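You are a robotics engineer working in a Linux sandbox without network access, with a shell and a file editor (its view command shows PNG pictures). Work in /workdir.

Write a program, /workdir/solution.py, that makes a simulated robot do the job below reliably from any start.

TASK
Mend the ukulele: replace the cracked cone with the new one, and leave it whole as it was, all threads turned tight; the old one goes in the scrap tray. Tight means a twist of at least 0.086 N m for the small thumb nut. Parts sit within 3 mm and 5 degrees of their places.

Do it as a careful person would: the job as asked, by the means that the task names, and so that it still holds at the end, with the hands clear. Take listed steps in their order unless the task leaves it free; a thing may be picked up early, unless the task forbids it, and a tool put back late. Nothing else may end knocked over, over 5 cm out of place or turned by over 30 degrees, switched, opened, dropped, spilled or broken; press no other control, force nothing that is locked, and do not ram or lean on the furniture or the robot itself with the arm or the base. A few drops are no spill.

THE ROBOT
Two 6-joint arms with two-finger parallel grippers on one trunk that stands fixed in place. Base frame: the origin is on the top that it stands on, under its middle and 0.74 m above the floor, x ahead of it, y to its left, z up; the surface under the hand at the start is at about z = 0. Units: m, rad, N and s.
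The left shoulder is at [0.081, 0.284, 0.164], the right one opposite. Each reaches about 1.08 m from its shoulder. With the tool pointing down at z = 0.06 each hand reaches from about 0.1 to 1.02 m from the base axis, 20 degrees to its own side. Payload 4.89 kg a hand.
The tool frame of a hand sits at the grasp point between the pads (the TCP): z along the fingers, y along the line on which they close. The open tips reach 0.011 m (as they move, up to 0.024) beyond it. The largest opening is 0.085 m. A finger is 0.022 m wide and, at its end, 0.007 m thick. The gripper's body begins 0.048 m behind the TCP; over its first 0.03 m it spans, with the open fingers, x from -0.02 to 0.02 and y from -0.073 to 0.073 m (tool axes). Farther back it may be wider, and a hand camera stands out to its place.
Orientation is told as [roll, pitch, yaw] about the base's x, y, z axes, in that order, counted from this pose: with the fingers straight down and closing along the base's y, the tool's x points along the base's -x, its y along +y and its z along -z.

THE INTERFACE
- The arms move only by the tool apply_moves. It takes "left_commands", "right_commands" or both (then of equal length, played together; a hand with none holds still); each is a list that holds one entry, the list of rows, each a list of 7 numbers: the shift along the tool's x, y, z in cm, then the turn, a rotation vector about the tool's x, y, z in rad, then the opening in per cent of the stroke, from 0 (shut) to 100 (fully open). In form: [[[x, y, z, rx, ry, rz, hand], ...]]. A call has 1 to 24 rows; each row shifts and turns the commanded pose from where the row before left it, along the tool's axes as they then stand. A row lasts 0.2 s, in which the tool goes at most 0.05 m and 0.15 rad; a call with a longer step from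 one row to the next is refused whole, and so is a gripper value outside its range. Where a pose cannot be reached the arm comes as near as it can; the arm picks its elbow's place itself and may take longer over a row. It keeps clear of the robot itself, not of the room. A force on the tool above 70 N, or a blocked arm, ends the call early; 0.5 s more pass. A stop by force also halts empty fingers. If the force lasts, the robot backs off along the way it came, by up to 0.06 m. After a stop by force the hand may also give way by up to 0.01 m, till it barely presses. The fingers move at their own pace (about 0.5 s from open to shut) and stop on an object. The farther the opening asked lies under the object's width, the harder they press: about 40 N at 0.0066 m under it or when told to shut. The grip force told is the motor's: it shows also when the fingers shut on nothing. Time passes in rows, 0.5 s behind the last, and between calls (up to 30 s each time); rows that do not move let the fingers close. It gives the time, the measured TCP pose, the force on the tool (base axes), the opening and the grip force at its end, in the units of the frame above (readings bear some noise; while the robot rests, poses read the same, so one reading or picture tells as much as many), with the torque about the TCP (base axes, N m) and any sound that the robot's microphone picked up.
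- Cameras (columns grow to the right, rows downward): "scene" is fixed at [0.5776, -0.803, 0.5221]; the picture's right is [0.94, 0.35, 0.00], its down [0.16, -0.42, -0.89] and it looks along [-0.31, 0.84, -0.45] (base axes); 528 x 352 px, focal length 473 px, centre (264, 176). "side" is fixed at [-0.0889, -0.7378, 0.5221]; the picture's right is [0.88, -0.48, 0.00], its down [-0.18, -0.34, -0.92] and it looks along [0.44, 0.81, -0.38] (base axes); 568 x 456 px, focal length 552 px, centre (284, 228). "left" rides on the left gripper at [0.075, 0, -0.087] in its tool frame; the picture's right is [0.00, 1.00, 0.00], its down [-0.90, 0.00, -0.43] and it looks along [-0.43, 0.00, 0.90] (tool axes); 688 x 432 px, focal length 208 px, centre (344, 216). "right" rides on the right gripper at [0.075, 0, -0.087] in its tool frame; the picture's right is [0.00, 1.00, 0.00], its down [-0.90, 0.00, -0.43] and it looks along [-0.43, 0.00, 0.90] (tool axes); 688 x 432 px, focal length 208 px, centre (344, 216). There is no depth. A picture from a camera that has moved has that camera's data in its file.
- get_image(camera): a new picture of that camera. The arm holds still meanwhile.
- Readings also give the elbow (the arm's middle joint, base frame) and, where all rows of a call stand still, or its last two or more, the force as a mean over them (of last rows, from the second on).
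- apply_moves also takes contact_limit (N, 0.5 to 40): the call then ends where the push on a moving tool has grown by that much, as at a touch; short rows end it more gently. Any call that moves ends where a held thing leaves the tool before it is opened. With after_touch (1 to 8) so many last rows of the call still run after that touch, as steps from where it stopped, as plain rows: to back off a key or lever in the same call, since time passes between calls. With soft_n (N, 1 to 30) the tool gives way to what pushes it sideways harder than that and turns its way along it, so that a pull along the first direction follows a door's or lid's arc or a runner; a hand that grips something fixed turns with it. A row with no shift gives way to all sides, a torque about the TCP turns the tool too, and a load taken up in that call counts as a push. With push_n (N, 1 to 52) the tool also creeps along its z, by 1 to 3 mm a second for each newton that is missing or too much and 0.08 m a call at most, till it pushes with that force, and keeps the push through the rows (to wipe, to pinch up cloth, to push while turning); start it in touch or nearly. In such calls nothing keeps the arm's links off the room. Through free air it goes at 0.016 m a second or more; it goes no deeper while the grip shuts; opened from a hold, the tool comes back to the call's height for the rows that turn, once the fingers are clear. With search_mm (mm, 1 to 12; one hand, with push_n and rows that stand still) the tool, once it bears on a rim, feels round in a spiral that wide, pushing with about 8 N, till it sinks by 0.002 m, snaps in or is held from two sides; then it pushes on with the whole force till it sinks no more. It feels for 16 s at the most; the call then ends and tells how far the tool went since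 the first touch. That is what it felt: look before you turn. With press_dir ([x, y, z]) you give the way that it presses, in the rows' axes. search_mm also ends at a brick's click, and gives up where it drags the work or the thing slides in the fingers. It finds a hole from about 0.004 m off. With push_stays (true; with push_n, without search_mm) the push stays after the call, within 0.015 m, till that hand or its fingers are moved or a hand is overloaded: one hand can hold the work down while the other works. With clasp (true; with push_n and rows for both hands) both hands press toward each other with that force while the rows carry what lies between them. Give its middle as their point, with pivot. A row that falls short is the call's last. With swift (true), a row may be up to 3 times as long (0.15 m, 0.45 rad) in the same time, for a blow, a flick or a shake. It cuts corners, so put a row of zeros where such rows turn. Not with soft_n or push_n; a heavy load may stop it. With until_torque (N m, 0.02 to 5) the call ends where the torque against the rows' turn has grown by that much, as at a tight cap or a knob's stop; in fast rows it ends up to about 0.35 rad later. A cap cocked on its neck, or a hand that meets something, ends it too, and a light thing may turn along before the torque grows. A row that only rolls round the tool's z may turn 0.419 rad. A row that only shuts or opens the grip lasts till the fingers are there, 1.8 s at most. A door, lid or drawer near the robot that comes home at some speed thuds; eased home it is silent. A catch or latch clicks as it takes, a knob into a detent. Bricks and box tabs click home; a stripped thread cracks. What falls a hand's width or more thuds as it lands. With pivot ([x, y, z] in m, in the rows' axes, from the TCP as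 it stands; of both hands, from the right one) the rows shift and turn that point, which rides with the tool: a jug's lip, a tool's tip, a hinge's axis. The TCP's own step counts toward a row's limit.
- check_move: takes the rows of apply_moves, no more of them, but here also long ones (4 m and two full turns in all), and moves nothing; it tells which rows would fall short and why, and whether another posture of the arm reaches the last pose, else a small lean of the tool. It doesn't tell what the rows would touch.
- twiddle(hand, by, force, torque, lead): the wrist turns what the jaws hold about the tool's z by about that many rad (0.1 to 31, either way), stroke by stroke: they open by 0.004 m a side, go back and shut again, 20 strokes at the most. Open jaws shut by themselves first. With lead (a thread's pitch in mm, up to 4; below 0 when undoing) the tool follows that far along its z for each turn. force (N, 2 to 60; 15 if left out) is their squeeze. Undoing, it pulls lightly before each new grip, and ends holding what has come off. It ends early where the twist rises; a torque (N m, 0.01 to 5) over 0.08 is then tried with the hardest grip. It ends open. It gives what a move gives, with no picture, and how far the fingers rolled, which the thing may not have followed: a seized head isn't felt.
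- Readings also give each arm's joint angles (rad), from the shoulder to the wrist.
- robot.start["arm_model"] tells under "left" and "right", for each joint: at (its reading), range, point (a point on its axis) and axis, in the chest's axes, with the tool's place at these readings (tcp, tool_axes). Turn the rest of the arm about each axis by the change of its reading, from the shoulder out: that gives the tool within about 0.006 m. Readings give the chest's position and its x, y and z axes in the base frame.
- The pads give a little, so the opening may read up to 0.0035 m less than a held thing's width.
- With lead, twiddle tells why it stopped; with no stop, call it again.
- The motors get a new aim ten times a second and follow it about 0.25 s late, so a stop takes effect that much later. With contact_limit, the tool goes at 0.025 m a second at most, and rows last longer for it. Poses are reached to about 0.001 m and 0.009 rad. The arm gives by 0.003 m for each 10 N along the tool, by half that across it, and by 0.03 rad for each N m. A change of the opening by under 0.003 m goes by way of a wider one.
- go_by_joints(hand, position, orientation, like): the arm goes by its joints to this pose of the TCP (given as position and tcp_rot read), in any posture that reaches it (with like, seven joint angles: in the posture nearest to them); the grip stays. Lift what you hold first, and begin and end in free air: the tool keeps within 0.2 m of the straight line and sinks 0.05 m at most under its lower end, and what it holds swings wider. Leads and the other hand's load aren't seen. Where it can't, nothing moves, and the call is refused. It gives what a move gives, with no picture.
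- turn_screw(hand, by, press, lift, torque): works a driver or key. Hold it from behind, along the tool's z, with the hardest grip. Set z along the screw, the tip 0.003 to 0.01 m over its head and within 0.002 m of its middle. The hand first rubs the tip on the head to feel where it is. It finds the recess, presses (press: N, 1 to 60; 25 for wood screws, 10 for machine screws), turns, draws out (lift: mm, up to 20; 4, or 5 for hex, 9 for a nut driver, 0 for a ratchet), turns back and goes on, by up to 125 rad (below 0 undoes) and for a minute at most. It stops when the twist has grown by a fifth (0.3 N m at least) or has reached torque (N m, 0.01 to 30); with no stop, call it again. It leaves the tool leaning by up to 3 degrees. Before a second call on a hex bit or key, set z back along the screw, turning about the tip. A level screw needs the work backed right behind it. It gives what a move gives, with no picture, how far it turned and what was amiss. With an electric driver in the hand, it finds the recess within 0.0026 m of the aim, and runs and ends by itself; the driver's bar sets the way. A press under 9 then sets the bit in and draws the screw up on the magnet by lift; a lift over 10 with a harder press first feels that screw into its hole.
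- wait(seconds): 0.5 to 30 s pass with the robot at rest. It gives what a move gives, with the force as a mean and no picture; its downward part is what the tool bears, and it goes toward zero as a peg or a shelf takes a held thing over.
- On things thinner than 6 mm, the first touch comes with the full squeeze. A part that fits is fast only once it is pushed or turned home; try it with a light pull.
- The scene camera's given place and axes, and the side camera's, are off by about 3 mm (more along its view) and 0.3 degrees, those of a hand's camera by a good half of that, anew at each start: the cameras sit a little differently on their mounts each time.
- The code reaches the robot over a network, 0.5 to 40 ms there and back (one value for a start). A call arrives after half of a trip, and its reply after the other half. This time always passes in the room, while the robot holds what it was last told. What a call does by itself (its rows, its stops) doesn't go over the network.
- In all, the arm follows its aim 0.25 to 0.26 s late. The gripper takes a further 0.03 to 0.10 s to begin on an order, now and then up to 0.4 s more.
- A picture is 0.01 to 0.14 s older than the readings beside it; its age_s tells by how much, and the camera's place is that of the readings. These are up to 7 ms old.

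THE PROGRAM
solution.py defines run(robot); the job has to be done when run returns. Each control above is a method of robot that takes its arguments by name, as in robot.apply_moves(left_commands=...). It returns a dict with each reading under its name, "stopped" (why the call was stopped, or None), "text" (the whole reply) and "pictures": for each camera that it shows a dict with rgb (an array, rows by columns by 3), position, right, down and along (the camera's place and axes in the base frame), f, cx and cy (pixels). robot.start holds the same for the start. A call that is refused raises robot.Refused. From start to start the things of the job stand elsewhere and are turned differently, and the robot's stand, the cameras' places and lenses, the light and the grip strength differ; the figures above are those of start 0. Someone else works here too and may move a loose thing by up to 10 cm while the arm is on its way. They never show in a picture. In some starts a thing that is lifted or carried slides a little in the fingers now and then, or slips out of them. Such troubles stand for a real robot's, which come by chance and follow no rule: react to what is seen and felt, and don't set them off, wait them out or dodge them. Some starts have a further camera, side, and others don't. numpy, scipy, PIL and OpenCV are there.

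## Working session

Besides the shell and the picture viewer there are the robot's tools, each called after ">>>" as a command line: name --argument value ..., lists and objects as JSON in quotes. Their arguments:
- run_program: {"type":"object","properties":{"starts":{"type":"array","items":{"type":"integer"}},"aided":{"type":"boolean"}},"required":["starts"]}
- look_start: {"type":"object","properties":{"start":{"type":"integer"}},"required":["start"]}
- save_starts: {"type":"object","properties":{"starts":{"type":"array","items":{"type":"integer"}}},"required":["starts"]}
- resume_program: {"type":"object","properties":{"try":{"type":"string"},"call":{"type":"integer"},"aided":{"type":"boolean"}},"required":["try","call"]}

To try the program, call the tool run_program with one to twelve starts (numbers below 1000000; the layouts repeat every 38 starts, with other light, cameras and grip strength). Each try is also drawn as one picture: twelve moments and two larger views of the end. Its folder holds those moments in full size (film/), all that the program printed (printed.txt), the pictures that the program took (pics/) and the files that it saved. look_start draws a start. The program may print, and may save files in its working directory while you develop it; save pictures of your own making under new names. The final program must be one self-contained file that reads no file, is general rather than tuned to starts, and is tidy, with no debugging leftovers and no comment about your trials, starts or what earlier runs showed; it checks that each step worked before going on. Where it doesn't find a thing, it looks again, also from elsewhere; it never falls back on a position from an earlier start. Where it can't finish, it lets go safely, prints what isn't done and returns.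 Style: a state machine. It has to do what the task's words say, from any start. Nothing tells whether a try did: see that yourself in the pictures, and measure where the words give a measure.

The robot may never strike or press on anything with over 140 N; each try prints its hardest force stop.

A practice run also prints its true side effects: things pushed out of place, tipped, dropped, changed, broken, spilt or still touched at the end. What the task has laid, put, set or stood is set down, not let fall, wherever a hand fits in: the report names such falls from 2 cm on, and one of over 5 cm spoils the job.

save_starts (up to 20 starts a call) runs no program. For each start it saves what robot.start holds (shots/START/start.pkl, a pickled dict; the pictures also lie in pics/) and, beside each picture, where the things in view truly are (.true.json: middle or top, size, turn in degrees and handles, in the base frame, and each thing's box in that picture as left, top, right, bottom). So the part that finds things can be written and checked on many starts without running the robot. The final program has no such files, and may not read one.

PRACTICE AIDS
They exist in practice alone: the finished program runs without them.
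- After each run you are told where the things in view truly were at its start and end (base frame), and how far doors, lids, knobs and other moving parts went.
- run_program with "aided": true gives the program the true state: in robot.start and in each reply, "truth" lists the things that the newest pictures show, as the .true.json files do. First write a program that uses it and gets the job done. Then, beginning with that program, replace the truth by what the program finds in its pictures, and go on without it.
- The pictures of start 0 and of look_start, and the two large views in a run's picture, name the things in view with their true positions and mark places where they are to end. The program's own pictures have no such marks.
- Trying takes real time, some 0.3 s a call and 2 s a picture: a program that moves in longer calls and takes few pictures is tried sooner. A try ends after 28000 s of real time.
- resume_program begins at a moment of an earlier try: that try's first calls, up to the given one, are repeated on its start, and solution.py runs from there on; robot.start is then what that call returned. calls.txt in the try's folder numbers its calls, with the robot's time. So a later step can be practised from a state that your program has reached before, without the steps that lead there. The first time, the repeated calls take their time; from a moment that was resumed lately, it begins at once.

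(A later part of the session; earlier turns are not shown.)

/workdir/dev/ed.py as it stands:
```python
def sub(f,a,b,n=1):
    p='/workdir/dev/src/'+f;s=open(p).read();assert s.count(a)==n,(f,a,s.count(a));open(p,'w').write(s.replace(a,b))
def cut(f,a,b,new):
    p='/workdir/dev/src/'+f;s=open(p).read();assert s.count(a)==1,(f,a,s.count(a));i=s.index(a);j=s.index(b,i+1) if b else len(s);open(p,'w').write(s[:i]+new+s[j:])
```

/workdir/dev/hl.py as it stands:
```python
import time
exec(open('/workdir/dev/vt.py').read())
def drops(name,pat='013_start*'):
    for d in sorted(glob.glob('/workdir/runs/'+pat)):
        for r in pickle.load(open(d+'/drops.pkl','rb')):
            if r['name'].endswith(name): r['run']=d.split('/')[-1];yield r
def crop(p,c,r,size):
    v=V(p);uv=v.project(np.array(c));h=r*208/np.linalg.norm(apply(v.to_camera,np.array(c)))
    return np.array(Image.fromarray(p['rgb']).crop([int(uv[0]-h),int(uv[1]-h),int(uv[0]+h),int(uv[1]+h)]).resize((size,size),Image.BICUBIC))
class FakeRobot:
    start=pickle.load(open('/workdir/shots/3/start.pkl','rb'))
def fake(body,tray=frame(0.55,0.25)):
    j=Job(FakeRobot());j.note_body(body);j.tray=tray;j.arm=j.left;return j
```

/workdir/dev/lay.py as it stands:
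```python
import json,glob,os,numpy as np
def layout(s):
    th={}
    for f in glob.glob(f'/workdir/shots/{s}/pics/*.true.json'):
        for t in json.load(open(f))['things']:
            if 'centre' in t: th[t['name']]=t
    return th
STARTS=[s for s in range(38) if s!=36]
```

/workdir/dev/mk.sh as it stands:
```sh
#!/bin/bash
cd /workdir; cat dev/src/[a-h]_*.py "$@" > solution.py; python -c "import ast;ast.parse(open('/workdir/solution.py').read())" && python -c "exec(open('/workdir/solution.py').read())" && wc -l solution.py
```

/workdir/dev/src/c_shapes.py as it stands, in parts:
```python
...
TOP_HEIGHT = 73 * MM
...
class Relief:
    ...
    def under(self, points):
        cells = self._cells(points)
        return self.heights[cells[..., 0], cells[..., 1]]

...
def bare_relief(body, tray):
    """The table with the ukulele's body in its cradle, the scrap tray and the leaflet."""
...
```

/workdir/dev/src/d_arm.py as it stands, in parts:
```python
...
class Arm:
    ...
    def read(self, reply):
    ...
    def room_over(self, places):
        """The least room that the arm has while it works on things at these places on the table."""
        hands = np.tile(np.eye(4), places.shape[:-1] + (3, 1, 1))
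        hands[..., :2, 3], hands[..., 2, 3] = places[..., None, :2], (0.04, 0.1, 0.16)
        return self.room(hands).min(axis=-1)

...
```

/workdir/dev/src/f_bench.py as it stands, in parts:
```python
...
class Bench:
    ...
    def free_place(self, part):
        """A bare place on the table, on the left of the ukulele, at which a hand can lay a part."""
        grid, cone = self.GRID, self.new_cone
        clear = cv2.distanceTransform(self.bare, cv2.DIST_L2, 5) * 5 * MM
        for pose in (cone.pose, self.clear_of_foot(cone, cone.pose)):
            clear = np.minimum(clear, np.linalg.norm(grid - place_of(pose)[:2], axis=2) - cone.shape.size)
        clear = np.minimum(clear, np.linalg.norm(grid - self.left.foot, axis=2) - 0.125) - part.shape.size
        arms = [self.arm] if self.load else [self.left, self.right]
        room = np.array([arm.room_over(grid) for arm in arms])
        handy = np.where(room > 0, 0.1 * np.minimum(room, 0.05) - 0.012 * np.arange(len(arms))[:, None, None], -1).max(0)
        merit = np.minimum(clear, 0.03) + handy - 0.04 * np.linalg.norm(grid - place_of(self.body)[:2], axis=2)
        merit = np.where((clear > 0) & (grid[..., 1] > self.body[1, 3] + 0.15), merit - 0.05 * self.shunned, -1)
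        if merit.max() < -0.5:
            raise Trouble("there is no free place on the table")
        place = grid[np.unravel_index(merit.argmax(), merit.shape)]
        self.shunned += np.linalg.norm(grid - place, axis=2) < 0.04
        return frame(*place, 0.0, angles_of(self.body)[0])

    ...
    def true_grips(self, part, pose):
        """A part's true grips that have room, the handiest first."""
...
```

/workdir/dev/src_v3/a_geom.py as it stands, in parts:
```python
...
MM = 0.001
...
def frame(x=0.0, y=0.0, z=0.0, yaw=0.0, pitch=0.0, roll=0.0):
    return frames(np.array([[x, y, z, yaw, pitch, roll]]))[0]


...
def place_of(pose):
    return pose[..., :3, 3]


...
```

```bash
cd /workdir; python - <<'E'
exec(open('dev/ed.py').read())
sub('f_bench.py','''        clear = cv2.distanceTransform(self.bare, cv2.DIST_L2, 5) * 5 * MM
''','''        bare = self.bare * (bare_relief(self.body, self.tray).under(grid) == 0)
        clear = cv2.distanceTransform(bare, cv2.DIST_L2, 5) * 5 * MM
''')
E
cat > /tmp/m4.py <<'E'
exec(open('/workdir/dev/hl.py').read())
for s in lay.STARTS:
    th=lay.layout(s);c=np.array(th['cracked cone']['centre'][:2]);t=th['scrap tray'];n=np.array(th['new cone']['centre'][:2])
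    j=fake(frame(*c,TOP_HEIGHT),frame(*t['centre'][:2],0,np.radians(t['yaw'])));j.new_cone.pose=frame(*n);g=j.GRID
    j.bare=((g[...,1]<c[1]+.575)&(g[...,0]<min(c[0]+.43,.76))&(g[...,0]>max(c[0]-.33,-.02))&(np.linalg.norm(g-j.left.foot,axis=2)>.1)&(np.linalg.norm(g,axis=2)>.09)).astype(np.uint8);j.left.wall=c[1]+.575
    out=[]
    for k in range(2):
        try: pl=j.free_place(j.plate)
        except Trouble as e: out.append(str(e));continue
        j.plate.pose=pl;r=[float(a.room_over(place_of(pl)[None])[0].round(3)) for a in (j.left,j.right)]
        out.append((place_of(pl)[:2].round(3).tolist(),r,len(j.true_grips(j.plate,pl))))
    print(s,out,'cone',[float(a.room_over(n[None])[0].round(3)) for a in (j.left,j.right)],'tray',j.left.room_over(place_of(j.tray)[None])[0].round(3))
E
python /tmp/m4.py; python /tmp/m1.py | cut -c1-80
```

```text
0 [([0.38, 0.395], [0.004, 0.01], 2), ([0.34, 0.42], [0.0, 0.001], 2)] cone [0.008, 0.188] tray 0.078
1 [([0.135, 0.185], [-0.055, 0.263], 2), ([0.655, 0.435], [0.0, -0.151], 2)] cone [-0.066, 0.068] tray 0.111
2 [([0.595, 0.25], [0.076, 0.028], 2), ([0.595, 0.29], [0.067, -0.003], 2)] cone [-0.157, 0.274] tray 0.055
3 [([0.315, 0.255], [0.048, 0.158], 2), ([0.32, 0.295], [0.034, 0.121], 2)] cone [-0.104, 0.188] tray 0.078
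4 [([0.335, 0.34], [0.031, 0.075], 2), ([0.35, 0.22], [0.043, 0.176], 2)] cone [-0.049, 0.209] tray 0.075
5 [([0.335, 0.37], [0.024, 0.048], 2), ([0.325, 0.41], [0.009, 0.015], 2)] cone [-0.029, 0.211] tray 0.071
6 [([0.37, 0.375], [0.016, 0.032], 2), ([0.34, 0.41], [0.005, 0.01], 2)] cone [-0.034, 0.184] tray 0.08
7 [([0.34, 0.465], [0.029, -0.041], 2), ([0.31, 0.495], [0.006, -0.06], 2)] cone [-0.048, 0.148] tray 0.102
8 [([0.315, 0.425], [0.0, 0.004], 2), ([0.3, 0.385], [-0.012, 0.045], 2)] cone [-0.037, 0.219] tray 0.069
9 [([0.62, 0.37], [0.003, -0.08], 2), ([0.63, 0.245], [0.079, 0.01], 2)] cone [-0.117, 0.243] tray 0.062
10 [([0.37, 0.485], [0.008, -0.068], 2), ([0.135, 0.185], [-0.055, 0.263], 2)] cone [-0.049, 0.102] tray 0.12
11 [([0.315, 0.435], [0.001, -0.006], 2), ([0.63, 0.335], [0.03, -0.058], 2)] cone [-0.087, 0.226] tray 0.065
12 [([0.1, 0.18], [-0.135, 0.271], 2), ([0.15, 0.205], [-0.087, 0.243], 2)] cone [0.007, 0.101] tray 0.074
13 [([0.63, 0.345], [0.022, -0.066], 2), ([0.26, 0.21], [0.001, 0.215], 2)] cone [-0.154, 0.231] tray 0.068
14 [([0.09, 0.175], [-0.141, 0.276], 2), ([0.365, 0.405], [0.001, 0.007], 2)] cone [-0.044, 0.149] tray 0.072
15 [([0.09, 0.175], [-0.141, 0.276], 2), ([0.09, 0.175], [-0.141, 0.276], 2)] cone [-0.053, 0.141] tray 0.068
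16 [([0.315, 0.435], [0.001, -0.006], 2), ([0.63, 0.37], [0.002, -0.085], 2)] cone [-0.128, 0.255] tray 0.067
17 [([0.33, 0.395], [0.014, 0.027], 2), ([0.315, 0.435], [0.001, -0.006], 2)] cone [-0.074, 0.199] tray 0.072
18 [([0.335, 0.48], [0.024, -0.053], 2), ([0.645, 0.335], [0.08, -0.067], 2)] cone [-0.075, 0.258] tray 0.119
19 [([0.58, 0.37], [0.004, -0.058], 2), ([0.585, 0.25], [0.076, 0.034], 2)] cone [-0.189, 0.263] tray 0.059
20 [([0.33, 0.38], [0.018, 0.041], 2), ([0.365, 0.405], [0.001, 0.007], 2)] cone [-0.054, 0.195] tray 0.073
21 [([0.4, 0.445], [0.022, -0.042], 2), ([0.335, 0.48], [0.024, -0.053], 2)] cone [-0.01, 0.137] tray 0.122
22 [([0.26, 0.235], [0.015, 0.193], 2), ([0.27, 0.275], [0.0, 0.154], 2)] cone [-0.193, 0.266] tray 0.07
23 [([0.405, 0.45], [0.018, -0.048], 2), ([0.37, 0.48], [0.011, -0.064], 2)] cone [-0.034, 0.118] tray 0.122
24 [([0.445, 0.43], [0.023, -0.045], 2), ([0.345, 0.47], [0.025, -0.047], 2)] cone [0.047, 0.138] tray 0.123
25 [([0.135, 0.185], [-0.055, 0.263], 2), ([0.16, 0.22], [-0.031, 0.227], 2)] cone [-0.069, 0.07] tray 0.089
26 [([0.58, 0.375], [0.0, -0.062], 2), ([0.595, 0.335], [0.031, -0.038], 2)] cone [-0.153, 0.212] tray 0.063
27 [([0.575, 0.285], [0.07, 0.013], 2), ([0.565, 0.375], [0.001, -0.054], 2)] cone [-0.121, 0.21] tray 0.054
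28 [([0.64, 0.26], [0.076, -0.007], 2), ([0.285, 0.395], [-0.029, 0.039], 2)] cone [-0.035, 0.202] tray 0.069
29 [([0.3, 0.22], [0.025, 0.194], 2), ([0.32, 0.41], [0.005, 0.016], 2)] cone [-0.102, 0.208] tray 0.071
30 [([0.32, 0.41], [0.005, 0.016], 2), ([0.285, 0.3], [0.0, 0.127], 2)] cone [-0.123, 0.224] tray 0.07
31 [([0.445, 0.345], [0.028, 0.029], 2), ([0.495, 0.345], [0.026, 0.006], 2)] cone [0.022, 0.202] tray 0.103
32 [([0.63, 0.295], [0.063, -0.027], 2), ([0.625, 0.36], [0.01, -0.074], 2)] cone [-0.053, 0.223] tray 0.07
33 [([0.625, 0.265], [0.074, -0.002], 2), ([0.63, 0.305], [0.054, -0.035], 2)] cone [-0.157, 0.223] tray 0.067
34 [([0.145, 0.18], [-0.095, 0.266], 2), ([0.315, 0.44], [0.001, -0.01], 2)] cone [0.049, 0.155] tray 0.079
35 [([0.325, 0.255], [0.05, 0.155], 2), ([0.29, 0.235], [0.028, 0.184], 2)] cone [-0.178, 0.244] tray 0.078
37 [([0.395, 0.42], [0.037, -0.017], 2), ([0.365, 0.455], [0.026, -0.039], 2)] cone [-0.06, 0.13] tray 0.127
014_start0 3 wall 0.555 true 0.560 [0.38  0.395 0.   ] [0.004 0.01 ] cone room [
014_start1 3 wall 0.605 true 0.610 [0.12 0.18 0.  ] [-0.068  0.269] cone room [n
15_start13 3 wall 0.555 true 0.560 [0.64 0.32 0.  ] [ 0.042 -0.052] cone room [n
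15_start19 3 wall 0.560 true 0.560 [0.59 0.25 0.  ] [0.081 0.031] cone room [np.
015_start2 3 wall 0.555 true 0.560 [0.6   0.265 0.   ] [0.074 0.014] cone room [
15_start22 3 wall 0.560 true 0.560 [0.26 0.23 0.  ] [0.017 0.197] cone room [np.
15_start25 3 wall 0.610 true 0.610 [0.12 0.18 0.  ] [-0.063  0.269] cone room [n
15_start26 3 wall 0.555 true 0.560 [0.605 0.24  0.   ] [0.079 0.029] cone room [
15_start27 3 wall 0.560 true 0.560 [0.58 0.29 0.  ] [0.072 0.006] cone room [np.
015_start3 3 wall 0.560 true 0.560 [0.315 0.25  0.   ] [0.05  0.162] cone room [
015_start5 3 wall 0.560 true 0.560 [0.34 0.37 0.  ] [0.028 0.047] cone room [np.
015_start6 3 wall 0.555 true 0.560 [0.37  0.375 0.   ] [0.016 0.032] cone room [
015_start8 3 wall 0.560 true 0.560 [0.32  0.435 0.   ] [ 0.006 -0.007] cone room
015_start9 3 wall 0.555 true 0.560 [0.635 0.255 0.   ] [ 0.077 -0.   ] cone room
```

```bash
cd /workdir; python - <<'E'
exec(open('dev/ed.py').read())
cut('f_bench.py','        arms = [self.arm] if self.load else','        if merit.max()','''        arms = [self.arm] if self.load else [self.left, self.right]
        reached = np.array([arm.room_over(grid) > 3 * MM for arm in arms])
        merit = (np.minimum(clear, 0.03) + 0.012 * reached[0] + 0.08 * cv2.blur(reached.any(axis=0) * 1.0, (27, 27))
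                 - 0.04 * np.linalg.norm(grid - place_of(self.body)[:2], axis=2) - 0.05 * self.shunned)
        merit[~reached.any(axis=0) | (clear <= 0) | (grid[..., 1] < self.body[1, 3] + 0.15)] = -1
''')
E
python /tmp/m4.py | cut -c1-90;  python /tmp/m1.py | cut -c1-80
```

```text
0 [([0.085, 0.175], [-0.145, 0.276], 2), ([0.38, 0.39], [0.007, 0.015], 2)] cone [0.008, 0
1 [([0.135, 0.185], [-0.055, 0.263], 2), ([0.16, 0.22], [-0.031, 0.227], 2)] cone [-0.066,
2 [([0.595, 0.25], [0.076, 0.028], 2), ([0.595, 0.29], [0.067, -0.003], 2)] cone [-0.157, 
3 [([0.305, 0.23], [0.031, 0.183], 2), ([0.285, 0.265], [0.018, 0.159], 2)] cone [-0.104, 
4 [([0.335, 0.34], [0.031, 0.075], 2), ([0.35, 0.22], [0.043, 0.176], 2)] cone [-0.049, 0.
5 [([0.34, 0.36], [0.028, 0.056], 2), ([0.345, 0.32], [0.047, 0.09], 2)] cone [-0.029, 0.2
6 [([0.375, 0.35], [0.03, 0.053], 2), ([0.38, 0.31], [0.054, 0.086], 2)] cone [-0.034, 0.1
7 [([0.34, 0.45], [0.027, -0.027], 2), ([0.35, 0.41], [0.035, 0.007], 2)] cone [-0.048, 0.
8 [([0.31, 0.355], [0.003, 0.069], 2), ([0.3, 0.395], [-0.014, 0.036], 2)] cone [-0.037, 0
9 [([0.63, 0.245], [0.079, 0.01], 2), ([0.63, 0.29], [0.067, -0.023], 2)] cone [-0.117, 0.
10 [([0.135, 0.185], [-0.055, 0.263], 2), ([0.37, 0.485], [0.008, -0.068], 2)] cone [-0.04
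11 [([0.635, 0.26], [0.076, -0.004], 2), ([0.63, 0.3], [0.059, -0.031], 2)] cone [-0.087, 
12 [([0.1, 0.18], [-0.135, 0.271], 2), ([0.15, 0.205], [-0.087, 0.243], 2)] cone [0.007, 0
13 [([0.26, 0.215], [0.004, 0.211], 2), ([0.635, 0.3], [0.058, -0.034], 2)] cone [-0.154, 
14 [([0.09, 0.175], [-0.141, 0.276], 2), ([0.36, 0.395], [0.007, 0.017], 2)] cone [-0.044,
15 [([0.09, 0.175], [-0.141, 0.276], 2), ([0.09, 0.175], [-0.141, 0.276], 2)] cone [-0.053
16 [([0.28, 0.2], [0.009, 0.218], 2), ([0.64, 0.3], [0.058, -0.037], 2)] cone [-0.128, 0.2
17 [([0.315, 0.38], [0.003, 0.045], 2), ([0.31, 0.2], [0.024, 0.208], 2)] cone [-0.074, 0.
18 [([0.645, 0.335], [0.08, -0.067], 2), ([0.65, 0.27], [0.124, -0.021], 2)] cone [-0.075,
19 [([0.585, 0.25], [0.076, 0.034], 2), ([0.59, 0.29], [0.067, 0.0], 2)] cone [-0.189, 0.2
20 [([0.325, 0.375], [0.014, 0.047], 2), ([0.32, 0.335], [0.019, 0.085], 2)] cone [-0.054,
21 [([0.395, 0.445], [0.023, -0.04], 2), ([0.13, 0.185], [-0.059, 0.263], 2)] cone [-0.01,
22 [([0.255, 0.23], [0.01, 0.199], 2), ([0.27, 0.27], [0.003, 0.158], 2)] cone [-0.193, 0.
23 [([0.405, 0.445], [0.021, -0.043], 2), ([0.4, 0.405], [0.045, -0.006], 2)] cone [-0.034
24 [([0.45, 0.425], [0.025, -0.043], 2), ([0.135, 0.185], [-0.055, 0.263], 2)] cone [0.047
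25 [([0.135, 0.185], [-0.055, 0.263], 2), ([0.16, 0.22], [-0.031, 0.227], 2)] cone [-0.069
26 [([0.595, 0.335], [0.031, -0.038], 2), ([0.575, 0.37], [0.004, -0.055], 2)] cone [-0.15
27 [([0.575, 0.285], [0.07, 0.013], 2), ([0.57, 0.325], [0.039, -0.016], 2)] cone [-0.121,
28 [([0.64, 0.26], [0.076, -0.007], 2), ([0.285, 0.39], [-0.028, 0.044], 2)] cone [-0.035,
29 [([0.3, 0.22], [0.025, 0.194], 2), ([0.29, 0.265], [0.022, 0.157], 2)] cone [-0.102, 0.
30 [([0.285, 0.29], [0.005, 0.136], 2), ([0.29, 0.335], [-0.01, 0.094], 2)] cone [-0.123, 
31 [([0.1, 0.18], [-0.135, 0.271], 2), ([0.45, 0.34], [0.031, 0.031], 2)] cone [0.022, 0.2
32 [([0.63, 0.295], [0.063, -0.027], 2), ([0.625, 0.335], [0.03, -0.055], 2)] cone [-0.053
33 [([0.625, 0.265], [0.074, -0.002], 2), ([0.63, 0.305], [0.054, -0.035], 2)] cone [-0.15
34 [([0.145, 0.18], [-0.095, 0.266], 2), ([0.14, 0.14], [-0.083, 0.303], 2)] cone [0.049, 
35 [([0.305, 0.23], [0.031, 0.183], 2), ([0.265, 0.23], [0.014, 0.196], 2)] cone [-0.178, 
37 [([0.395, 0.42], [0.037, -0.017], 2), ([0.39, 0.38], [0.061, 0.02], 2)] cone [-0.06, 0.
014_start0 3 wall 0.555 true 0.560 [0.07 0.16 0.  ] [-0.144  0.29 ] cone room [n
014_start1 3 wall 0.605 true 0.610 [0.12 0.18 0.  ] [-0.068  0.269] cone room [n
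15_start13 3 wall 0.555 true 0.560 [0.26  0.215 0.   ] [0.004 0.211] cone room [
15_start19 3 wall 0.560 true 0.560 [0.59 0.25 0.  ] [0.081 0.031] cone room [np.
015_start2 3 wall 0.555 true 0.560 [0.6   0.265 0.   ] [0.074 0.014] cone room [
15_start22 3 wall 0.560 true 0.560 [0.255 0.23  0.   ] [0.015 0.199] cone room [
15_start25 3 wall 0.610 true 0.610 [0.12 0.18 0.  ] [-0.063  0.269] cone room [n
15_start26 3 wall 0.555 true 0.560 [0.605 0.24  0.   ] [0.079 0.029] cone room [
15_start27 3 wall 0.560 true 0.560 [0.58 0.29 0.  ] [0.072 0.006] cone room [np.
015_start3 3 wall 0.560 true 0.560 [0.305 0.23  0.   ] [0.036 0.183] cone room [
015_start5 3 wall 0.560 true 0.560 [0.34 0.36 0.  ] [0.031 0.056] cone room [np.
015_start6 3 wall 0.555 true 0.560 [0.035 0.165 0.   ] [-0.165  0.285] cone room
015_start8 3 wall 0.560 true 0.560 [0.01 0.16 0.  ] [-0.16   0.288] cone room [n
015_start9 3 wall 0.555 true 0.560 [0.635 0.255 0.   ] [ 0.077 -0.   ] cone room
```

```bash
cd /workdir; python - <<'E'
exec(open('dev/ed.py').read())
sub('f_bench.py','''        merit[~reached.any(axis=0) | (clear <= 0) | (grid[..., 1] < self.body[1, 3] + 0.15)] = -1
''','''        merit[~reached.any(axis=0) | (clear <= 0) | (grid < [part.shape.size, self.body[1, 3] + 0.15]).any(axis=2)] = -1
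''')
E
python /tmp/m4.py | cut -c1-90 | grep '\[0.[01]';  python /tmp/m1.py | cut -c1-80; python - <<'E'
import sys;sys.path.insert(0,'/workdir/dev')
import lay
print(sorted((lay.layout(s)['new cone']['centre'][:2],s) for s in lay.STARTS)[:8])
E
```

```text
0 [([0.095, 0.165], [-0.131, 0.285], 2), ([0.38, 0.39], [0.007, 0.015], 2)] cone [0.008, 0
1 [([0.135, 0.185], [-0.055, 0.263], 2), ([0.16, 0.22], [-0.031, 0.227], 2)] cone [-0.066,
2 [([0.595, 0.25], [0.076, 0.028], 2), ([0.595, 0.29], [0.067, -0.003], 2)] cone [-0.157, 
3 [([0.305, 0.23], [0.031, 0.183], 2), ([0.285, 0.265], [0.018, 0.159], 2)] cone [-0.104, 
4 [([0.335, 0.34], [0.031, 0.075], 2), ([0.35, 0.22], [0.043, 0.176], 2)] cone [-0.049, 0.
5 [([0.34, 0.36], [0.028, 0.056], 2), ([0.345, 0.32], [0.047, 0.09], 2)] cone [-0.029, 0.2
6 [([0.375, 0.35], [0.03, 0.053], 2), ([0.38, 0.31], [0.054, 0.086], 2)] cone [-0.034, 0.1
7 [([0.34, 0.45], [0.027, -0.027], 2), ([0.35, 0.41], [0.035, 0.007], 2)] cone [-0.048, 0.
8 [([0.31, 0.355], [0.003, 0.069], 2), ([0.3, 0.395], [-0.014, 0.036], 2)] cone [-0.037, 0
9 [([0.63, 0.245], [0.079, 0.01], 2), ([0.63, 0.29], [0.067, -0.023], 2)] cone [-0.117, 0.
10 [([0.135, 0.185], [-0.055, 0.263], 2), ([0.37, 0.485], [0.008, -0.068], 2)] cone [-0.04
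11 [([0.635, 0.26], [0.076, -0.004], 2), ([0.63, 0.3], [0.059, -0.031], 2)] cone [-0.087, 
12 [([0.1, 0.18], [-0.135, 0.271], 2), ([0.15, 0.205], [-0.087, 0.243], 2)] cone [0.007, 0
13 [([0.26, 0.215], [0.004, 0.211], 2), ([0.635, 0.3], [0.058, -0.034], 2)] cone [-0.154, 
14 [([0.095, 0.17], [-0.134, 0.28], 2), ([0.36, 0.395], [0.007, 0.017], 2)] cone [-0.044, 
15 [([0.095, 0.17], [-0.134, 0.28], 2), ([0.095, 0.17], [-0.134, 0.28], 2)] cone [-0.053, 
16 [([0.28, 0.2], [0.009, 0.218], 2), ([0.64, 0.3], [0.058, -0.037], 2)] cone [-0.128, 0.2
17 [([0.315, 0.38], [0.003, 0.045], 2), ([0.31, 0.2], [0.024, 0.208], 2)] cone [-0.074, 0.
18 [([0.645, 0.335], [0.08, -0.067], 2), ([0.65, 0.27], [0.124, -0.021], 2)] cone [-0.075,
19 [([0.585, 0.25], [0.076, 0.034], 2), ([0.59, 0.29], [0.067, 0.0], 2)] cone [-0.189, 0.2
20 [([0.325, 0.375], [0.014, 0.047], 2), ([0.32, 0.335], [0.019, 0.085], 2)] cone [-0.054,
21 [([0.395, 0.445], [0.023, -0.04], 2), ([0.13, 0.185], [-0.059, 0.263], 2)] cone [-0.01,
22 [([0.255, 0.23], [0.01, 0.199], 2), ([0.27, 0.27], [0.003, 0.158], 2)] cone [-0.193, 0.
23 [([0.405, 0.445], [0.021, -0.043], 2), ([0.4, 0.405], [0.045, -0.006], 2)] cone [-0.034
24 [([0.45, 0.425], [0.025, -0.043], 2), ([0.135, 0.185], [-0.055, 0.263], 2)] cone [0.047
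25 [([0.135, 0.185], [-0.055, 0.263], 2), ([0.16, 0.22], [-0.031, 0.227], 2)] cone [-0.069
26 [([0.595, 0.335], [0.031, -0.038], 2), ([0.575, 0.37], [0.004, -0.055], 2)] cone [-0.15
27 [([0.575, 0.285], [0.07, 0.013], 2), ([0.57, 0.325], [0.039, -0.016], 2)] cone [-0.121,
28 [([0.64, 0.26], [0.076, -0.007], 2), ([0.285, 0.39], [-0.028, 0.044], 2)] cone [-0.035,
29 [([0.3, 0.22], [0.025, 0.194], 2), ([0.29, 0.265], [0.022, 0.157], 2)] cone [-0.102, 0.
30 [([0.285, 0.29], [0.005, 0.136], 2), ([0.29, 0.335], [-0.01, 0.094], 2)] cone [-0.123, 
31 [([0.1, 0.18], [-0.135, 0.271], 2), ([0.45, 0.34], [0.031, 0.031], 2)] cone [0.022, 0.2
32 [([0.63, 0.295], [0.063, -0.027], 2), ([0.625, 0.335], [0.03, -0.055], 2)] cone [-0.053
33 [([0.625, 0.265], [0.074, -0.002], 2), ([0.63, 0.305], [0.054, -0.035], 2)] cone [-0.15
34 [([0.145, 0.18], [-0.095, 0.266], 2), ([0.14, 0.14], [-0.083, 0.303], 2)] cone [0.049, 
35 [([0.305, 0.23], [0.031, 0.183], 2), ([0.265, 0.23], [0.014, 0.196], 2)] cone [-0.178, 
37 [([0.395, 0.42], [0.037, -0.017], 2), ([0.39, 0.38], [0.061, 0.02], 2)] cone [-0.06, 0.
014_start0 3 wall 0.555 true 0.560 [0.095 0.155 0.   ] [-0.124  0.294] cone room
014_start1 3 wall 0.605 true 0.610 [0.12 0.18 0.  ] [-0.068  0.269] cone room [n
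15_start13 3 wall 0.555 true 0.560 [0.26  0.215 0.   ] [0.004 0.211] cone room [
15_start19 3 wall 0.560 true 0.560 [0.59 0.25 0.  ] [0.081 0.031] cone room [np.
015_start2 3 wall 0.555 true 0.560 [0.6   0.265 0.   ] [0.074 0.014] cone room [
15_start22 3 wall 0.560 true 0.560 [0.255 0.23  0.   ] [0.015 0.199] cone room [
15_start25 3 wall 0.610 true 0.610 [0.12 0.18 0.  ] [-0.063  0.269] cone room [n
15_start26 3 wall 0.555 true 0.560 [0.605 0.24  0.   ] [0.079 0.029] cone room [
15_start27 3 wall 0.560 true 0.560 [0.58 0.29 0.  ] [0.072 0.006] cone room [np.
015_start3 3 wall 0.560 true 0.560 [0.305 0.23  0.   ] [0.036 0.183] cone room [
015_start5 3 wall 0.560 true 0.560 [0.34 0.36 0.  ] [0.031 0.056] cone room [np.
015_start6 3 wall 0.555 true 0.560 [0.375 0.35  0.   ] [0.03  0.053] cone room [
015_start8 3 wall 0.560 true 0.560 [0.31  0.355 0.   ] [0.003 0.069] cone room [
015_start9 3 wall 0.555 true 0.560 [0.635 0.255 0.   ] [ 0.077 -0.   ] cone room
[([0.013, 0.184], 22), ([0.036, 0.189], 19), ([0.065, 0.21], 35), ([0.071, 0.178], 2), ([0.073, 0.244], 26), ([0.078, 0.232], 33), ([0.079, 0.27], 3), ([0.084, 0.224], 13)]
```

View /workdir/start0/pics/000_scene.png

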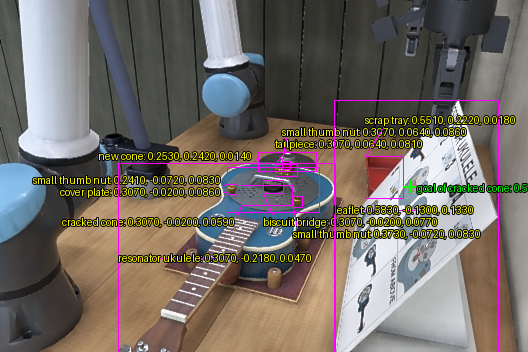

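```bash
cd /workdir; cp -r dev/src dev/src_v4; dev/mk.sh dev/hook.py
```

```text
1798 solution.py
```

>>> run_program --starts '[3,19,25,26,27,12,15,28,0,7,33,34]' --aided true

```text
start 3: the program ran to its end; ended at 1727 s after 573 calls; force stops 0; side effects: none; picture: runs/017_start3/film.png
truly, at the start (base frame, m): new cone middle [0.079, 0.27, 0.014], turned 78.0 degrees; biscuit bridge middle [0.307, -0.02, 0.077], turned -90.0 degrees; cover plate middle [0.307, -0.02, 0.086], turned -90.0 degrees; tailpiece middle [0.307, 0.064, 0.081], turned -90.0 degrees; small thumb nut middle [0.307, 0.064, 0.086], turned -90.0 degrees; small thumb nut middle [0.373, -0.072, 0.083], turned -90.0 degrees; small thumb nut middle [0.241, -0.072, 0.083], turned -90.0 degrees; cracked cone middle [0.307, -0.02, 0.059], turned -90.0 degrees; scrap tray top [0.524, 0.207, 0.004], turned -96.0 degrees; scrap tray middle [0.524, 0.207, 0.018], turned -96.0 degrees; leaflet middle [0.614, -0.152, 0.133], turned -93.0 degrees; resonator ukulele middle [0.307, -0.218, 0.047], turned -90.0 degrees
truly, at the end (base frame, m): new cone middle [0.303, -0.018, 0.059], turned 77.0 degrees; biscuit bridge middle [0.303, -0.018, 0.077], turned -90.0 degrees; cover plate middle [0.302, -0.018, 0.086], turned -89.0 degrees; tailpiece middle [0.301, 0.066, 0.081], turned -89.0 degrees; small thumb nut middle [0.301, 0.066, 0.085], turned -139.0 degrees; small thumb nut middle [0.37, -0.068, 0.082], turned -142.0 degrees; small thumb nut middle [0.238, -0.071, 0.082], turned -142.0 degrees; cracked cone middle [0.524, 0.207, 0.018], turned -89.0 degrees; scrap tray top [0.524, 0.207, 0.004], turned -96.0 degrees; resonator ukulele middle [0.307, -0.215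, 0.047], turned -89.0 degrees; leaflet middle [0.614, -0.152, 0.133], turned -93.0 degrees
The ukulele is mended.

start 19: the program ran to its end; ended at 1752 s after 562 calls; force stops 0; side effects: none; picture: runs/017_start19/film.png
truly, at the start (base frame, m): new cone middle [0.036, 0.189, 0.014], turned -171.0 degrees; biscuit bridge middle [0.257, -0.02, 0.077], turned -90.0 degrees; cover plate middle [0.257, -0.02, 0.086], turned -90.0 degrees; tailpiece middle [0.257, 0.064, 0.081], turned -90.0 degrees; small thumb nut middle [0.257, 0.064, 0.086], turned -90.0 degrees; small thumb nut middle [0.323, -0.072, 0.083], turned -90.0 degrees; small thumb nut middle [0.191, -0.072, 0.083], turned -90.0 degrees; cracked cone middle [0.257, -0.02, 0.059], turned -90.0 degrees; scrap tray top [0.372, 0.26, 0.004], turned -117.0 degrees; leaflet middle [0.515, -0.213, 0.133], turned -85.0 degrees; scrap tray middle [0.372, 0.26, 0.018], turned -117.0 degrees; resonator ukulele middle [0.257, -0.218, 0.047], turned -90.0 degrees
truly, at the end (base frame, m): new cone middle [0.253, -0.017, 0.059], turned -170.0 degrees; biscuit bridge middle [0.253, -0.018, 0.077], turned -89.0 degrees; cover plate middle [0.254, -0.018, 0.086], turned -89.0 degrees; tailpiece middle [0.252, 0.067, 0.081], turned -89.0 degrees; small thumb nut middle [0.252, 0.067, 0.085], turned 166.0 degrees; small thumb nut middle [0.321, -0.068, 0.082], turned -137.0 degrees; small thumb nut middle [0.188, -0.07, 0.082], turned -136.0 degrees; cracked cone middle [0.371, 0.26, 0.018], turned -89.0 degrees; scrap tray top [0.372, 0.26, 0.004], turned -117.0 degrees; resonator ukulele middle [0.257, -0.215, 0.047], turned -89.0 degrees; leaflet middle [0.515, -0.213, 0.133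], turned -85.0 degrees
The ukulele is mended.

start 25: the program ran to its end; ended at 1867 s after 662 calls; force stops 0; side effects: none; picture: runs/017_start25/film.png
truly, at the start (base frame, m): new cone middle [0.24, 0.374, 0.014], turned -99.0 degrees; biscuit bridge middle [0.357, 0.03, 0.077], turned -90.0 degrees; cover plate middle [0.357, 0.03, 0.086], turned -90.0 degrees; tailpiece middle [0.357, 0.114, 0.081], turned -90.0 degrees; small thumb nut middle [0.357, 0.114, 0.086], turned -90.0 degrees; small thumb nut middle [0.423, -0.022, 0.083], turned -90.0 degrees; small thumb nut middle [0.291, -0.022, 0.083], turned -90.0 degrees; cracked cone middle [0.357, 0.03, 0.059], turned -90.0 degrees; scrap tray top [0.486, 0.328, 0.004], turned -108.0 degrees; leaflet middle [0.632, -0.105, 0.133], turned -90.0 degrees; resonator ukulele middle [0.357, -0.168, 0.047], turned -90.0 degrees; scrap tray middle [0.486, 0.328, 0.018], turned -108.0 degrees
truly, at the end (base frame, m): new cone middle [0.353, 0.032, 0.059], turned -98.0 degrees; biscuit bridge middle [0.352, 0.032, 0.077], turned -90.0 degrees; cover plate middle [0.353, 0.033, 0.086], turned -89.0 degrees; tailpiece middle [0.352, 0.117, 0.081], turned -89.0 degrees; small thumb nut middle [0.352, 0.116, 0.085], turned -141.0 degrees; small thumb nut middle [0.42, -0.018, 0.082], turned -117.0 degrees; small thumb nut middle [0.288, -0.021, 0.082], turned -127.0 degrees; cracked cone middle [0.485, 0.329, 0.018], turned -85.0 degrees; scrap tray top [0.486, 0.328, 0.004], turned -108.0 degrees; resonator ukulele middle [0.357, -0.165, 0.047], turned -89.0 degrees; leaflet middle [0.632, -0.105, 0.133], turned -90.0 degrees
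The ukulele is mended.

start 26: the program ran to its end; ended at 1831 s after 610 calls; force stops 0; side effects: none; picture: runs/017_start26/film.png
truly, at the start (base frame, m): new cone middle [0.073, 0.244, 0.014], turned 167.0 degrees; biscuit bridge middle [0.257, -0.02, 0.077], turned -90.0 degrees; cover plate middle [0.257, -0.02, 0.086], turned -90.0 degrees; tailpiece middle [0.257, 0.064, 0.081], turned -90.0 degrees; small thumb nut middle [0.257, 0.064, 0.086], turned -90.0 degrees; small thumb nut middle [0.323, -0.072, 0.083], turned -90.0 degrees; small thumb nut middle [0.191, -0.072, 0.083], turned -90.0 degrees; cracked cone middle [0.257, -0.02, 0.059], turned -90.0 degrees; scrap tray top [0.391, 0.265, 0.004], turned -125.0 degrees; leaflet middle [0.57, -0.126, 0.133], turned -87.0 degrees; scrap tray middle [0.391, 0.265, 0.018], turned -125.0 degrees; resonator ukulele middle [0.257, -0.218, 0.047], turned -90.0 degrees
truly, at the end (base frame, m): new cone middle [0.253, -0.017, 0.059], turned 167.0 degrees; biscuit bridge middle [0.252, -0.016, 0.077], turned -89.0 degrees; cover plate middle [0.253, -0.017, 0.086], turned -89.0 degrees; tailpiece middle [0.252, 0.067, 0.081], turned -89.0 degrees; small thumb nut middle [0.252, 0.067, 0.085], turned 163.0 degrees; small thumb nut middle [0.321, -0.068, 0.082], turned -137.0 degrees; small thumb nut middle [0.188, -0.07, 0.082], turned -129.0 degrees; cracked cone middle [0.391, 0.266, 0.018], turned -89.0 degrees; scrap tray top [0.391, 0.265, 0.004], turned -125.0 degrees; resonator ukulele middle [0.257, -0.215, 0.047], turned -89.0 degrees; leaflet middle [0.57, -0.126, 0.133], turned -87.0 degrees
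The ukulele is mended.

start 27: the program ran to its end; ended at 2073 s after 836 calls; force stops 0; side effects: none; picture: runs/017_start27/film.png
truly, at the start (base frame, m): new cone middle [0.091, 0.246, 0.014], turned 179.0 degrees; biscuit bridge middle [0.257, -0.02, 0.077], turned -90.0 degrees; cover plate middle [0.257, -0.02, 0.086], turned -90.0 degrees; tailpiece middle [0.257, 0.064, 0.081], turned -90.0 degrees; small thumb nut middle [0.257, 0.064, 0.086], turned -90.0 degrees; small thumb nut middle [0.323, -0.072, 0.083], turned -90.0 degrees; small thumb nut middle [0.191, -0.072, 0.083], turned -90.0 degrees; cracked cone middle [0.257, -0.02, 0.059], turned -90.0 degrees; scrap tray top [0.339, 0.287, 0.004], turned -124.0 degrees; leaflet middle [0.549, -0.216, 0.133], turned -90.0 degrees; scrap tray middle [0.339, 0.287, 0.018], turned -124.0 degrees; resonator ukulele middle [0.257, -0.218, 0.047], turned -90.0 degrees
truly, at the end (base frame, m): new cone middle [0.253, -0.017, 0.059], turned 179.0 degrees; biscuit bridge middle [0.253, -0.017, 0.077], turned -90.0 degrees; cover plate middle [0.254, -0.017, 0.086], turned -89.0 degrees; tailpiece middle [0.252, 0.066, 0.081], turned -89.0 degrees; small thumb nut middle [0.252, 0.067, 0.085], turned 55.0 degrees; small thumb nut middle [0.321, -0.068, 0.082], turned -137.0 degrees; small thumb nut middle [0.188, -0.07, 0.082], turned -138.0 degrees; cracked cone middle [0.339, 0.287, 0.018], turned -89.0 degrees; scrap tray top [0.339, 0.287, 0.004], turned -124.0 degrees; resonator ukulele middle [0.257, -0.215, 0.047], turned -89.0 degrees; leaflet middle [0.549, -0.216, 0.133], turned -90.0 degrees
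While trying to take off the tailpiece, the cover plate and the biscuit bridge: the tailpiece is not where it was seen.
While trying to take off the tailpiece, the cover plate and the biscuit bridge: the tailpiece is not where it was seen.
The ukulele is mended.

start 12: the program ran to its end; ended at 1954 s after 771 calls; force stops 0; side effects: none; picture: runs/017_start12/film.png
truly, at the start (base frame, m): new cone middle [0.303, 0.323, 0.014], turned 16.0 degrees; biscuit bridge middle [0.307, -0.02, 0.077], turned -90.0 degrees; cover plate middle [0.307, -0.02, 0.086], turned -90.0 degrees; tailpiece middle [0.307, 0.064, 0.081], turned -90.0 degrees; small thumb nut middle [0.307, 0.064, 0.086], turned -90.0 degrees; small thumb nut middle [0.373, -0.072, 0.083], turned -90.0 degrees; small thumb nut middle [0.241, -0.072, 0.083], turned -90.0 degrees; cracked cone middle [0.307, -0.02, 0.059], turned -90.0 degrees; scrap tray top [0.511, 0.219, 0.004], turned -92.0 degrees; leaflet middle [0.582, -0.123, 0.133], turned -97.0 degrees; scrap tray middle [0.511, 0.219, 0.018], turned -92.0 degrees; resonator ukulele middle [0.307, -0.218, 0.047], turned -90.0 degrees
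truly, at the end (base frame, m): new cone middle [0.303, -0.016, 0.059], turned 16.0 degrees; biscuit bridge middle [0.303, -0.016, 0.077], turned -90.0 degrees; cover plate middle [0.304, -0.017, 0.086], turned -89.0 degrees; tailpiece middle [0.302, 0.067, 0.081], turned -89.0 degrees; small thumb nut middle [0.303, 0.067, 0.085], turned -115.0 degrees; small thumb nut middle [0.371, -0.068, 0.082], turned -135.0 degrees; small thumb nut middle [0.239, -0.07, 0.082], turned -139.0 degrees; cracked cone middle [0.512, 0.222, 0.018], turned -90.0 degrees; scrap tray top [0.511, 0.219, 0.004], turned -92.0 degrees; resonator ukulele middle [0.307, -0.215, 0.047], turned -89.0 degrees; leaflet middle [0.582, -0.123, 0.133], turned -97.0 degrees
While trying to fit the new cone, the biscuit bridge, the cover plate and the tailpiece: the part left the fingers.
The ukulele is mended.

start 15: the program ran to its end; ended at 1973 s after 745 calls; force stops 0; side effects: none; picture: runs/017_start15/film.png
truly, at the start (base frame, m): new cone middle [0.223, 0.301, 0.014], turned -117.0 degrees; biscuit bridge middle [0.307, -0.02, 0.077], turned -90.0 degrees; cover plate middle [0.307, -0.02, 0.086], turned -90.0 degrees; tailpiece middle [0.307, 0.064, 0.081], turned -90.0 degrees; small thumb nut middle [0.307, 0.064, 0.086], turned -90.0 degrees; small thumb nut middle [0.373, -0.072, 0.083], turned -90.0 degrees; small thumb nut middle [0.241, -0.072, 0.083], turned -90.0 degrees; cracked cone middle [0.307, -0.02, 0.059], turned -90.0 degrees; scrap tray top [0.472, 0.247, 0.004], turned -89.0 degrees; scrap tray middle [0.472, 0.247, 0.018], turned -89.0 degrees; leaflet middle [0.609, -0.161, 0.133], turned -85.0 degrees; resonator ukulele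 middle [0.307, -0.218, 0.047], turned -90.0 degrees
truly, at the end (base frame, m): new cone middle [0.303, -0.018, 0.059], turned -144.0 degrees; biscuit bridge middle [0.302, -0.018, 0.077], turned -89.0 degrees; cover plate middle [0.303, -0.018, 0.086], turned -88.0 degrees; tailpiece middle [0.301, 0.066, 0.081], turned -88.0 degrees; small thumb nut middle [0.3, 0.066, 0.085], turned -128.0 degrees; small thumb nut middle [0.37, -0.068, 0.082], turned -140.0 degrees; small thumb nut middle [0.238, -0.071, 0.082], turned -158.0 degrees; cracked cone middle [0.472, 0.248, 0.018], turned -89.0 degrees; scrap tray top [0.472, 0.247, 0.004], turned -89.0 degrees; resonator ukulele middle [0.308, -0.216, 0.047], turned -89.0 degrees; leaflet middle [0.609, -0.161, 0.133], turned -85.0 degrees
The ukulele is mended.

start 28: the program ran to its end; ended at 1870 s after 674 calls; force stops 0; side effects: none; picture: runs/017_start28/film.png
truly, at the start (base frame, m): new cone middle [0.19, 0.242, 0.014], turned -39.0 degrees; biscuit bridge middle [0.307, -0.02, 0.077], turned -90.0 degrees; cover plate middle [0.307, -0.02, 0.086], turned -90.0 degrees; tailpiece middle [0.307, 0.064, 0.081], turned -90.0 degrees; small thumb nut middle [0.307, 0.064, 0.086], turned -90.0 degrees; small thumb nut middle [0.373, -0.072, 0.083], turned -90.0 degrees; small thumb nut middle [0.241, -0.072, 0.083], turned -90.0 degrees; cracked cone middle [0.307, -0.02, 0.059], turned -90.0 degrees; scrap tray top [0.454, 0.275, 0.004], turned -103.0 degrees; leaflet middle [0.574, -0.115, 0.133], turned -85.0 degrees; resonator ukulele middle [0.307, -0.218, 0.047], turned -90.0 degrees; scrap tray middle [0.454, 0.275, 0.018], turned -103.0 degrees
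truly, at the end (base frame, m): new cone middle [0.303, -0.017, 0.059], turned -39.0 degrees; biscuit bridge middle [0.303, -0.018, 0.077], turned -89.0 degrees; cover plate middle [0.303, -0.018, 0.086], turned -89.0 degrees; tailpiece middle [0.301, 0.066, 0.081], turned -89.0 degrees; small thumb nut middle [0.301, 0.067, 0.085], turned -170.0 degrees; small thumb nut middle [0.371, -0.068, 0.082], turned -121.0 degrees; small thumb nut middle [0.238, -0.071, 0.082], turned -119.0 degrees; cracked cone middle [0.455, 0.276, 0.018], turned -89.0 degrees; scrap tray top [0.454, 0.275, 0.004], turned -103.0 degrees; resonator ukulele middle [0.308, -0.215, 0.047], turned -89.0 degrees; leaflet middle [0.574, -0.115, 0.133], turned -85.0 degrees
The ukulele is mended.

start 0: the program ran to its end; ended at 1945 s after 743 calls; force stops 0; side effects: none; picture: runs/017_start0/film.png
truly, at the start (base frame, m): new cone middle [0.253, 0.242, 0.014], turned 71.0 degrees; biscuit bridge middle [0.307, -0.02, 0.077], turned -90.0 degrees; cover plate middle [0.307, -0.02, 0.086], turned -90.0 degrees; tailpiece middle [0.307, 0.064, 0.081], turned -90.0 degrees; small thumb nut middle [0.307, 0.064, 0.086], turned -90.0 degrees; small thumb nut middle [0.373, -0.072, 0.083], turned -90.0 degrees; small thumb nut middle [0.241, -0.072, 0.083], turned -90.0 degrees; cracked cone middle [0.307, -0.02, 0.059], turned -90.0 degrees; scrap tray top [0.551, 0.222, 0.004], turned -78.0 degrees; leaflet middle [0.583, -0.13, 0.133], turned -84.0 degrees; scrap tray middle [0.551, 0.222, 0.018], turned -78.0 degrees; resonator ukulele middle [0.307, -0.218, 0.047], turned -90.0 degrees
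truly, at the end (base frame, m): new cone middle [0.303, -0.018, 0.059], turned 72.0 degrees; biscuit bridge middle [0.303, -0.018, 0.077], turned -89.0 degrees; cover plate middle [0.303, -0.018, 0.086], turned -89.0 degrees; tailpiece middle [0.302, 0.066, 0.081], turned -90.0 degrees; small thumb nut middle [0.302, 0.066, 0.085], turned -138.0 degrees; small thumb nut middle [0.371, -0.068, 0.082], turned -137.0 degrees; small thumb nut middle [0.238, -0.071, 0.082], turned -125.0 degrees; cracked cone middle [0.55, 0.222, 0.018], turned -89.0 degrees; scrap tray top [0.551, 0.222, 0.004], turned -78.0 degrees; resonator ukulele middle [0.307, -0.216, 0.047], turned -89.0 degrees; leaflet middle [0.583, -0.13, 0.133], turned -84.0 degrees
The ukulele is mended.

start 7: the program ran to its end; ended at 1804 s after 664 calls; force stops 0; side effects: none; picture: runs/017_start7/film.png
truly, at the start (base frame, m): new cone middle [0.224, 0.293, 0.014], turned 1.0 degrees; biscuit bridge middle [0.357, 0.03, 0.077], turned -90.0 degrees; cover plate middle [0.357, 0.03, 0.086], turned -90.0 degrees; tailpiece middle [0.357, 0.114, 0.081], turned -90.0 degrees; small thumb nut middle [0.357, 0.114, 0.086], turned -90.0 degrees; small thumb nut middle [0.423, -0.022, 0.083], turned -90.0 degrees; small thumb nut middle [0.291, -0.022, 0.083], turned -90.0 degrees; cracked cone middle [0.357, 0.03, 0.059], turned -90.0 degrees; scrap tray top [0.512, 0.31, 0.004], turned -111.0 degrees; leaflet middle [0.63, -0.091, 0.133], turned -94.0 degrees; scrap tray middle [0.512, 0.31, 0.018], turned -111.0 degrees; resonator ukulele middle [0.357, -0.168, 0.047], turned -90.0 degrees
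truly, at the end (base frame, m): new cone middle [0.353, 0.032, 0.059], turned -1.0 degrees; biscuit bridge middle [0.353, 0.033, 0.077], turned -89.0 degrees; cover plate middle [0.353, 0.032, 0.086], turned -89.0 degrees; tailpiece middle [0.352, 0.116, 0.081], turned -89.0 degrees; small thumb nut middle [0.352, 0.116, 0.085], turned -131.0 degrees; small thumb nut middle [0.42, -0.018, 0.082], turned -139.0 degrees; small thumb nut middle [0.288, -0.021, 0.082], turned -121.0 degrees; cracked cone middle [0.512, 0.311, 0.018], turned -89.0 degrees; scrap tray top [0.512, 0.31, 0.004], turned -111.0 degrees; resonator ukulele middle [0.357, -0.165, 0.047], turned -89.0 degrees; leaflet middle [0.63, -0.091, 0.133], turned -94.0 degrees
While trying to fit the new cone, the biscuit bridge, the cover plate and the tailpiece: the new cone is not where it was seen.
The ukulele is mended.

start 33: the program ran to its end; ended at 1962 s after 790 calls; force stops 0; side effects: none; picture: runs/017_start33/film.png
truly, at the start (base frame, m): new cone middle [0.078, 0.232, 0.014], turned -16.0 degrees; biscuit bridge middle [0.307, -0.02, 0.077], turned -90.0 degrees; cover plate middle [0.307, -0.02, 0.086], turned -90.0 degrees; tailpiece middle [0.307, 0.064, 0.081], turned -90.0 degrees; small thumb nut middle [0.307, 0.064, 0.086], turned -90.0 degrees; small thumb nut middle [0.373, -0.072, 0.083], turned -90.0 degrees; small thumb nut middle [0.241, -0.072, 0.083], turned -90.0 degrees; cracked cone middle [0.307, -0.02, 0.059], turned -90.0 degrees; scrap tray top [0.424, 0.271, 0.004], turned -97.0 degrees; leaflet middle [0.567, -0.223, 0.133], turned -90.0 degrees; scrap tray middle [0.424, 0.271, 0.018], turned -97.0 degrees; resonator ukulele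 middle [0.307, -0.218, 0.047], turned -90.0 degrees
truly, at the end (base frame, m): new cone middle [0.303, -0.018, 0.059], turned -15.0 degrees; biscuit bridge middle [0.303, -0.018, 0.077], turned -89.0 degrees; cover plate middle [0.304, -0.017, 0.086], turned -89.0 degrees; tailpiece middle [0.301, 0.066, 0.081], turned -89.0 degrees; small thumb nut middle [0.302, 0.067, 0.085], turned -136.0 degrees; small thumb nut middle [0.371, -0.068, 0.082], turned -138.0 degrees; small thumb nut middle [0.238, -0.07, 0.082], turned -128.0 degrees; cracked cone middle [0.422, 0.273, 0.018], turned -89.0 degrees; scrap tray top [0.424, 0.271, 0.004], turned -97.0 degrees; resonator ukulele middle [0.307, -0.215, 0.047], turned -89.0 degrees; leaflet middle [0.567, -0.223, 0.133], turned -90.0 degrees
While trying to fit the new cone, the biscuit bridge, the cover plate and the tailpiece: the part left the fingers.
The ukulele is mended.

start 34: the program ran to its end; ended at 1835 s after 642 calls; force stops 0; side effects: none; picture: runs/017_start34/film.png
truly, at the start (base frame, m): new cone middle [0.335, 0.25, 0.014], turned 96.0 degrees; biscuit bridge middle [0.357, -0.02, 0.077], turned -90.0 degrees; cover plate middle [0.357, -0.02, 0.086], turned -90.0 degrees; tailpiece middle [0.357, 0.064, 0.081], turned -90.0 degrees; small thumb nut middle [0.357, 0.064, 0.086], turned -90.0 degrees; small thumb nut middle [0.423, -0.072, 0.083], turned -90.0 degrees; small thumb nut middle [0.291, -0.072, 0.083], turned -90.0 degrees; cracked cone middle [0.357, -0.02, 0.059], turned -90.0 degrees; scrap tray top [0.589, 0.234, 0.004], turned -104.0 degrees; leaflet middle [0.629, -0.14, 0.133], turned -102.0 degrees; scrap tray middle [0.589, 0.234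, 0.018], turned -104.0 degrees; resonator ukulele middle [0.357, -0.218, 0.047], turned -90.0 degrees
truly, at the end (base frame, m): new cone middle [0.353, -0.019, 0.059], turned 97.0 degrees; biscuit bridge middle [0.352, -0.018, 0.077], turned -89.0 degrees; cover plate middle [0.352, -0.018, 0.086], turned -88.0 degrees; tailpiece middle [0.351, 0.066, 0.081], turned -88.0 degrees; small thumb nut middle [0.35, 0.066, 0.085], turned -138.0 degrees; small thumb nut middle [0.42, -0.068, 0.082], turned -131.0 degrees; small thumb nut middle [0.288, -0.071, 0.082], turned -128.0 degrees; cracked cone middle [0.588, 0.235, 0.018], turned -89.0 degrees; scrap tray top [0.589, 0.234, 0.004], turned -104.0 degrees; resonator ukulele middle [0.358, -0.216, 0.047], turned -89.0 degrees; leaflet middle [0.629, -0.14, 0.133], turned -102.0 degrees
The ukulele is mended.
```

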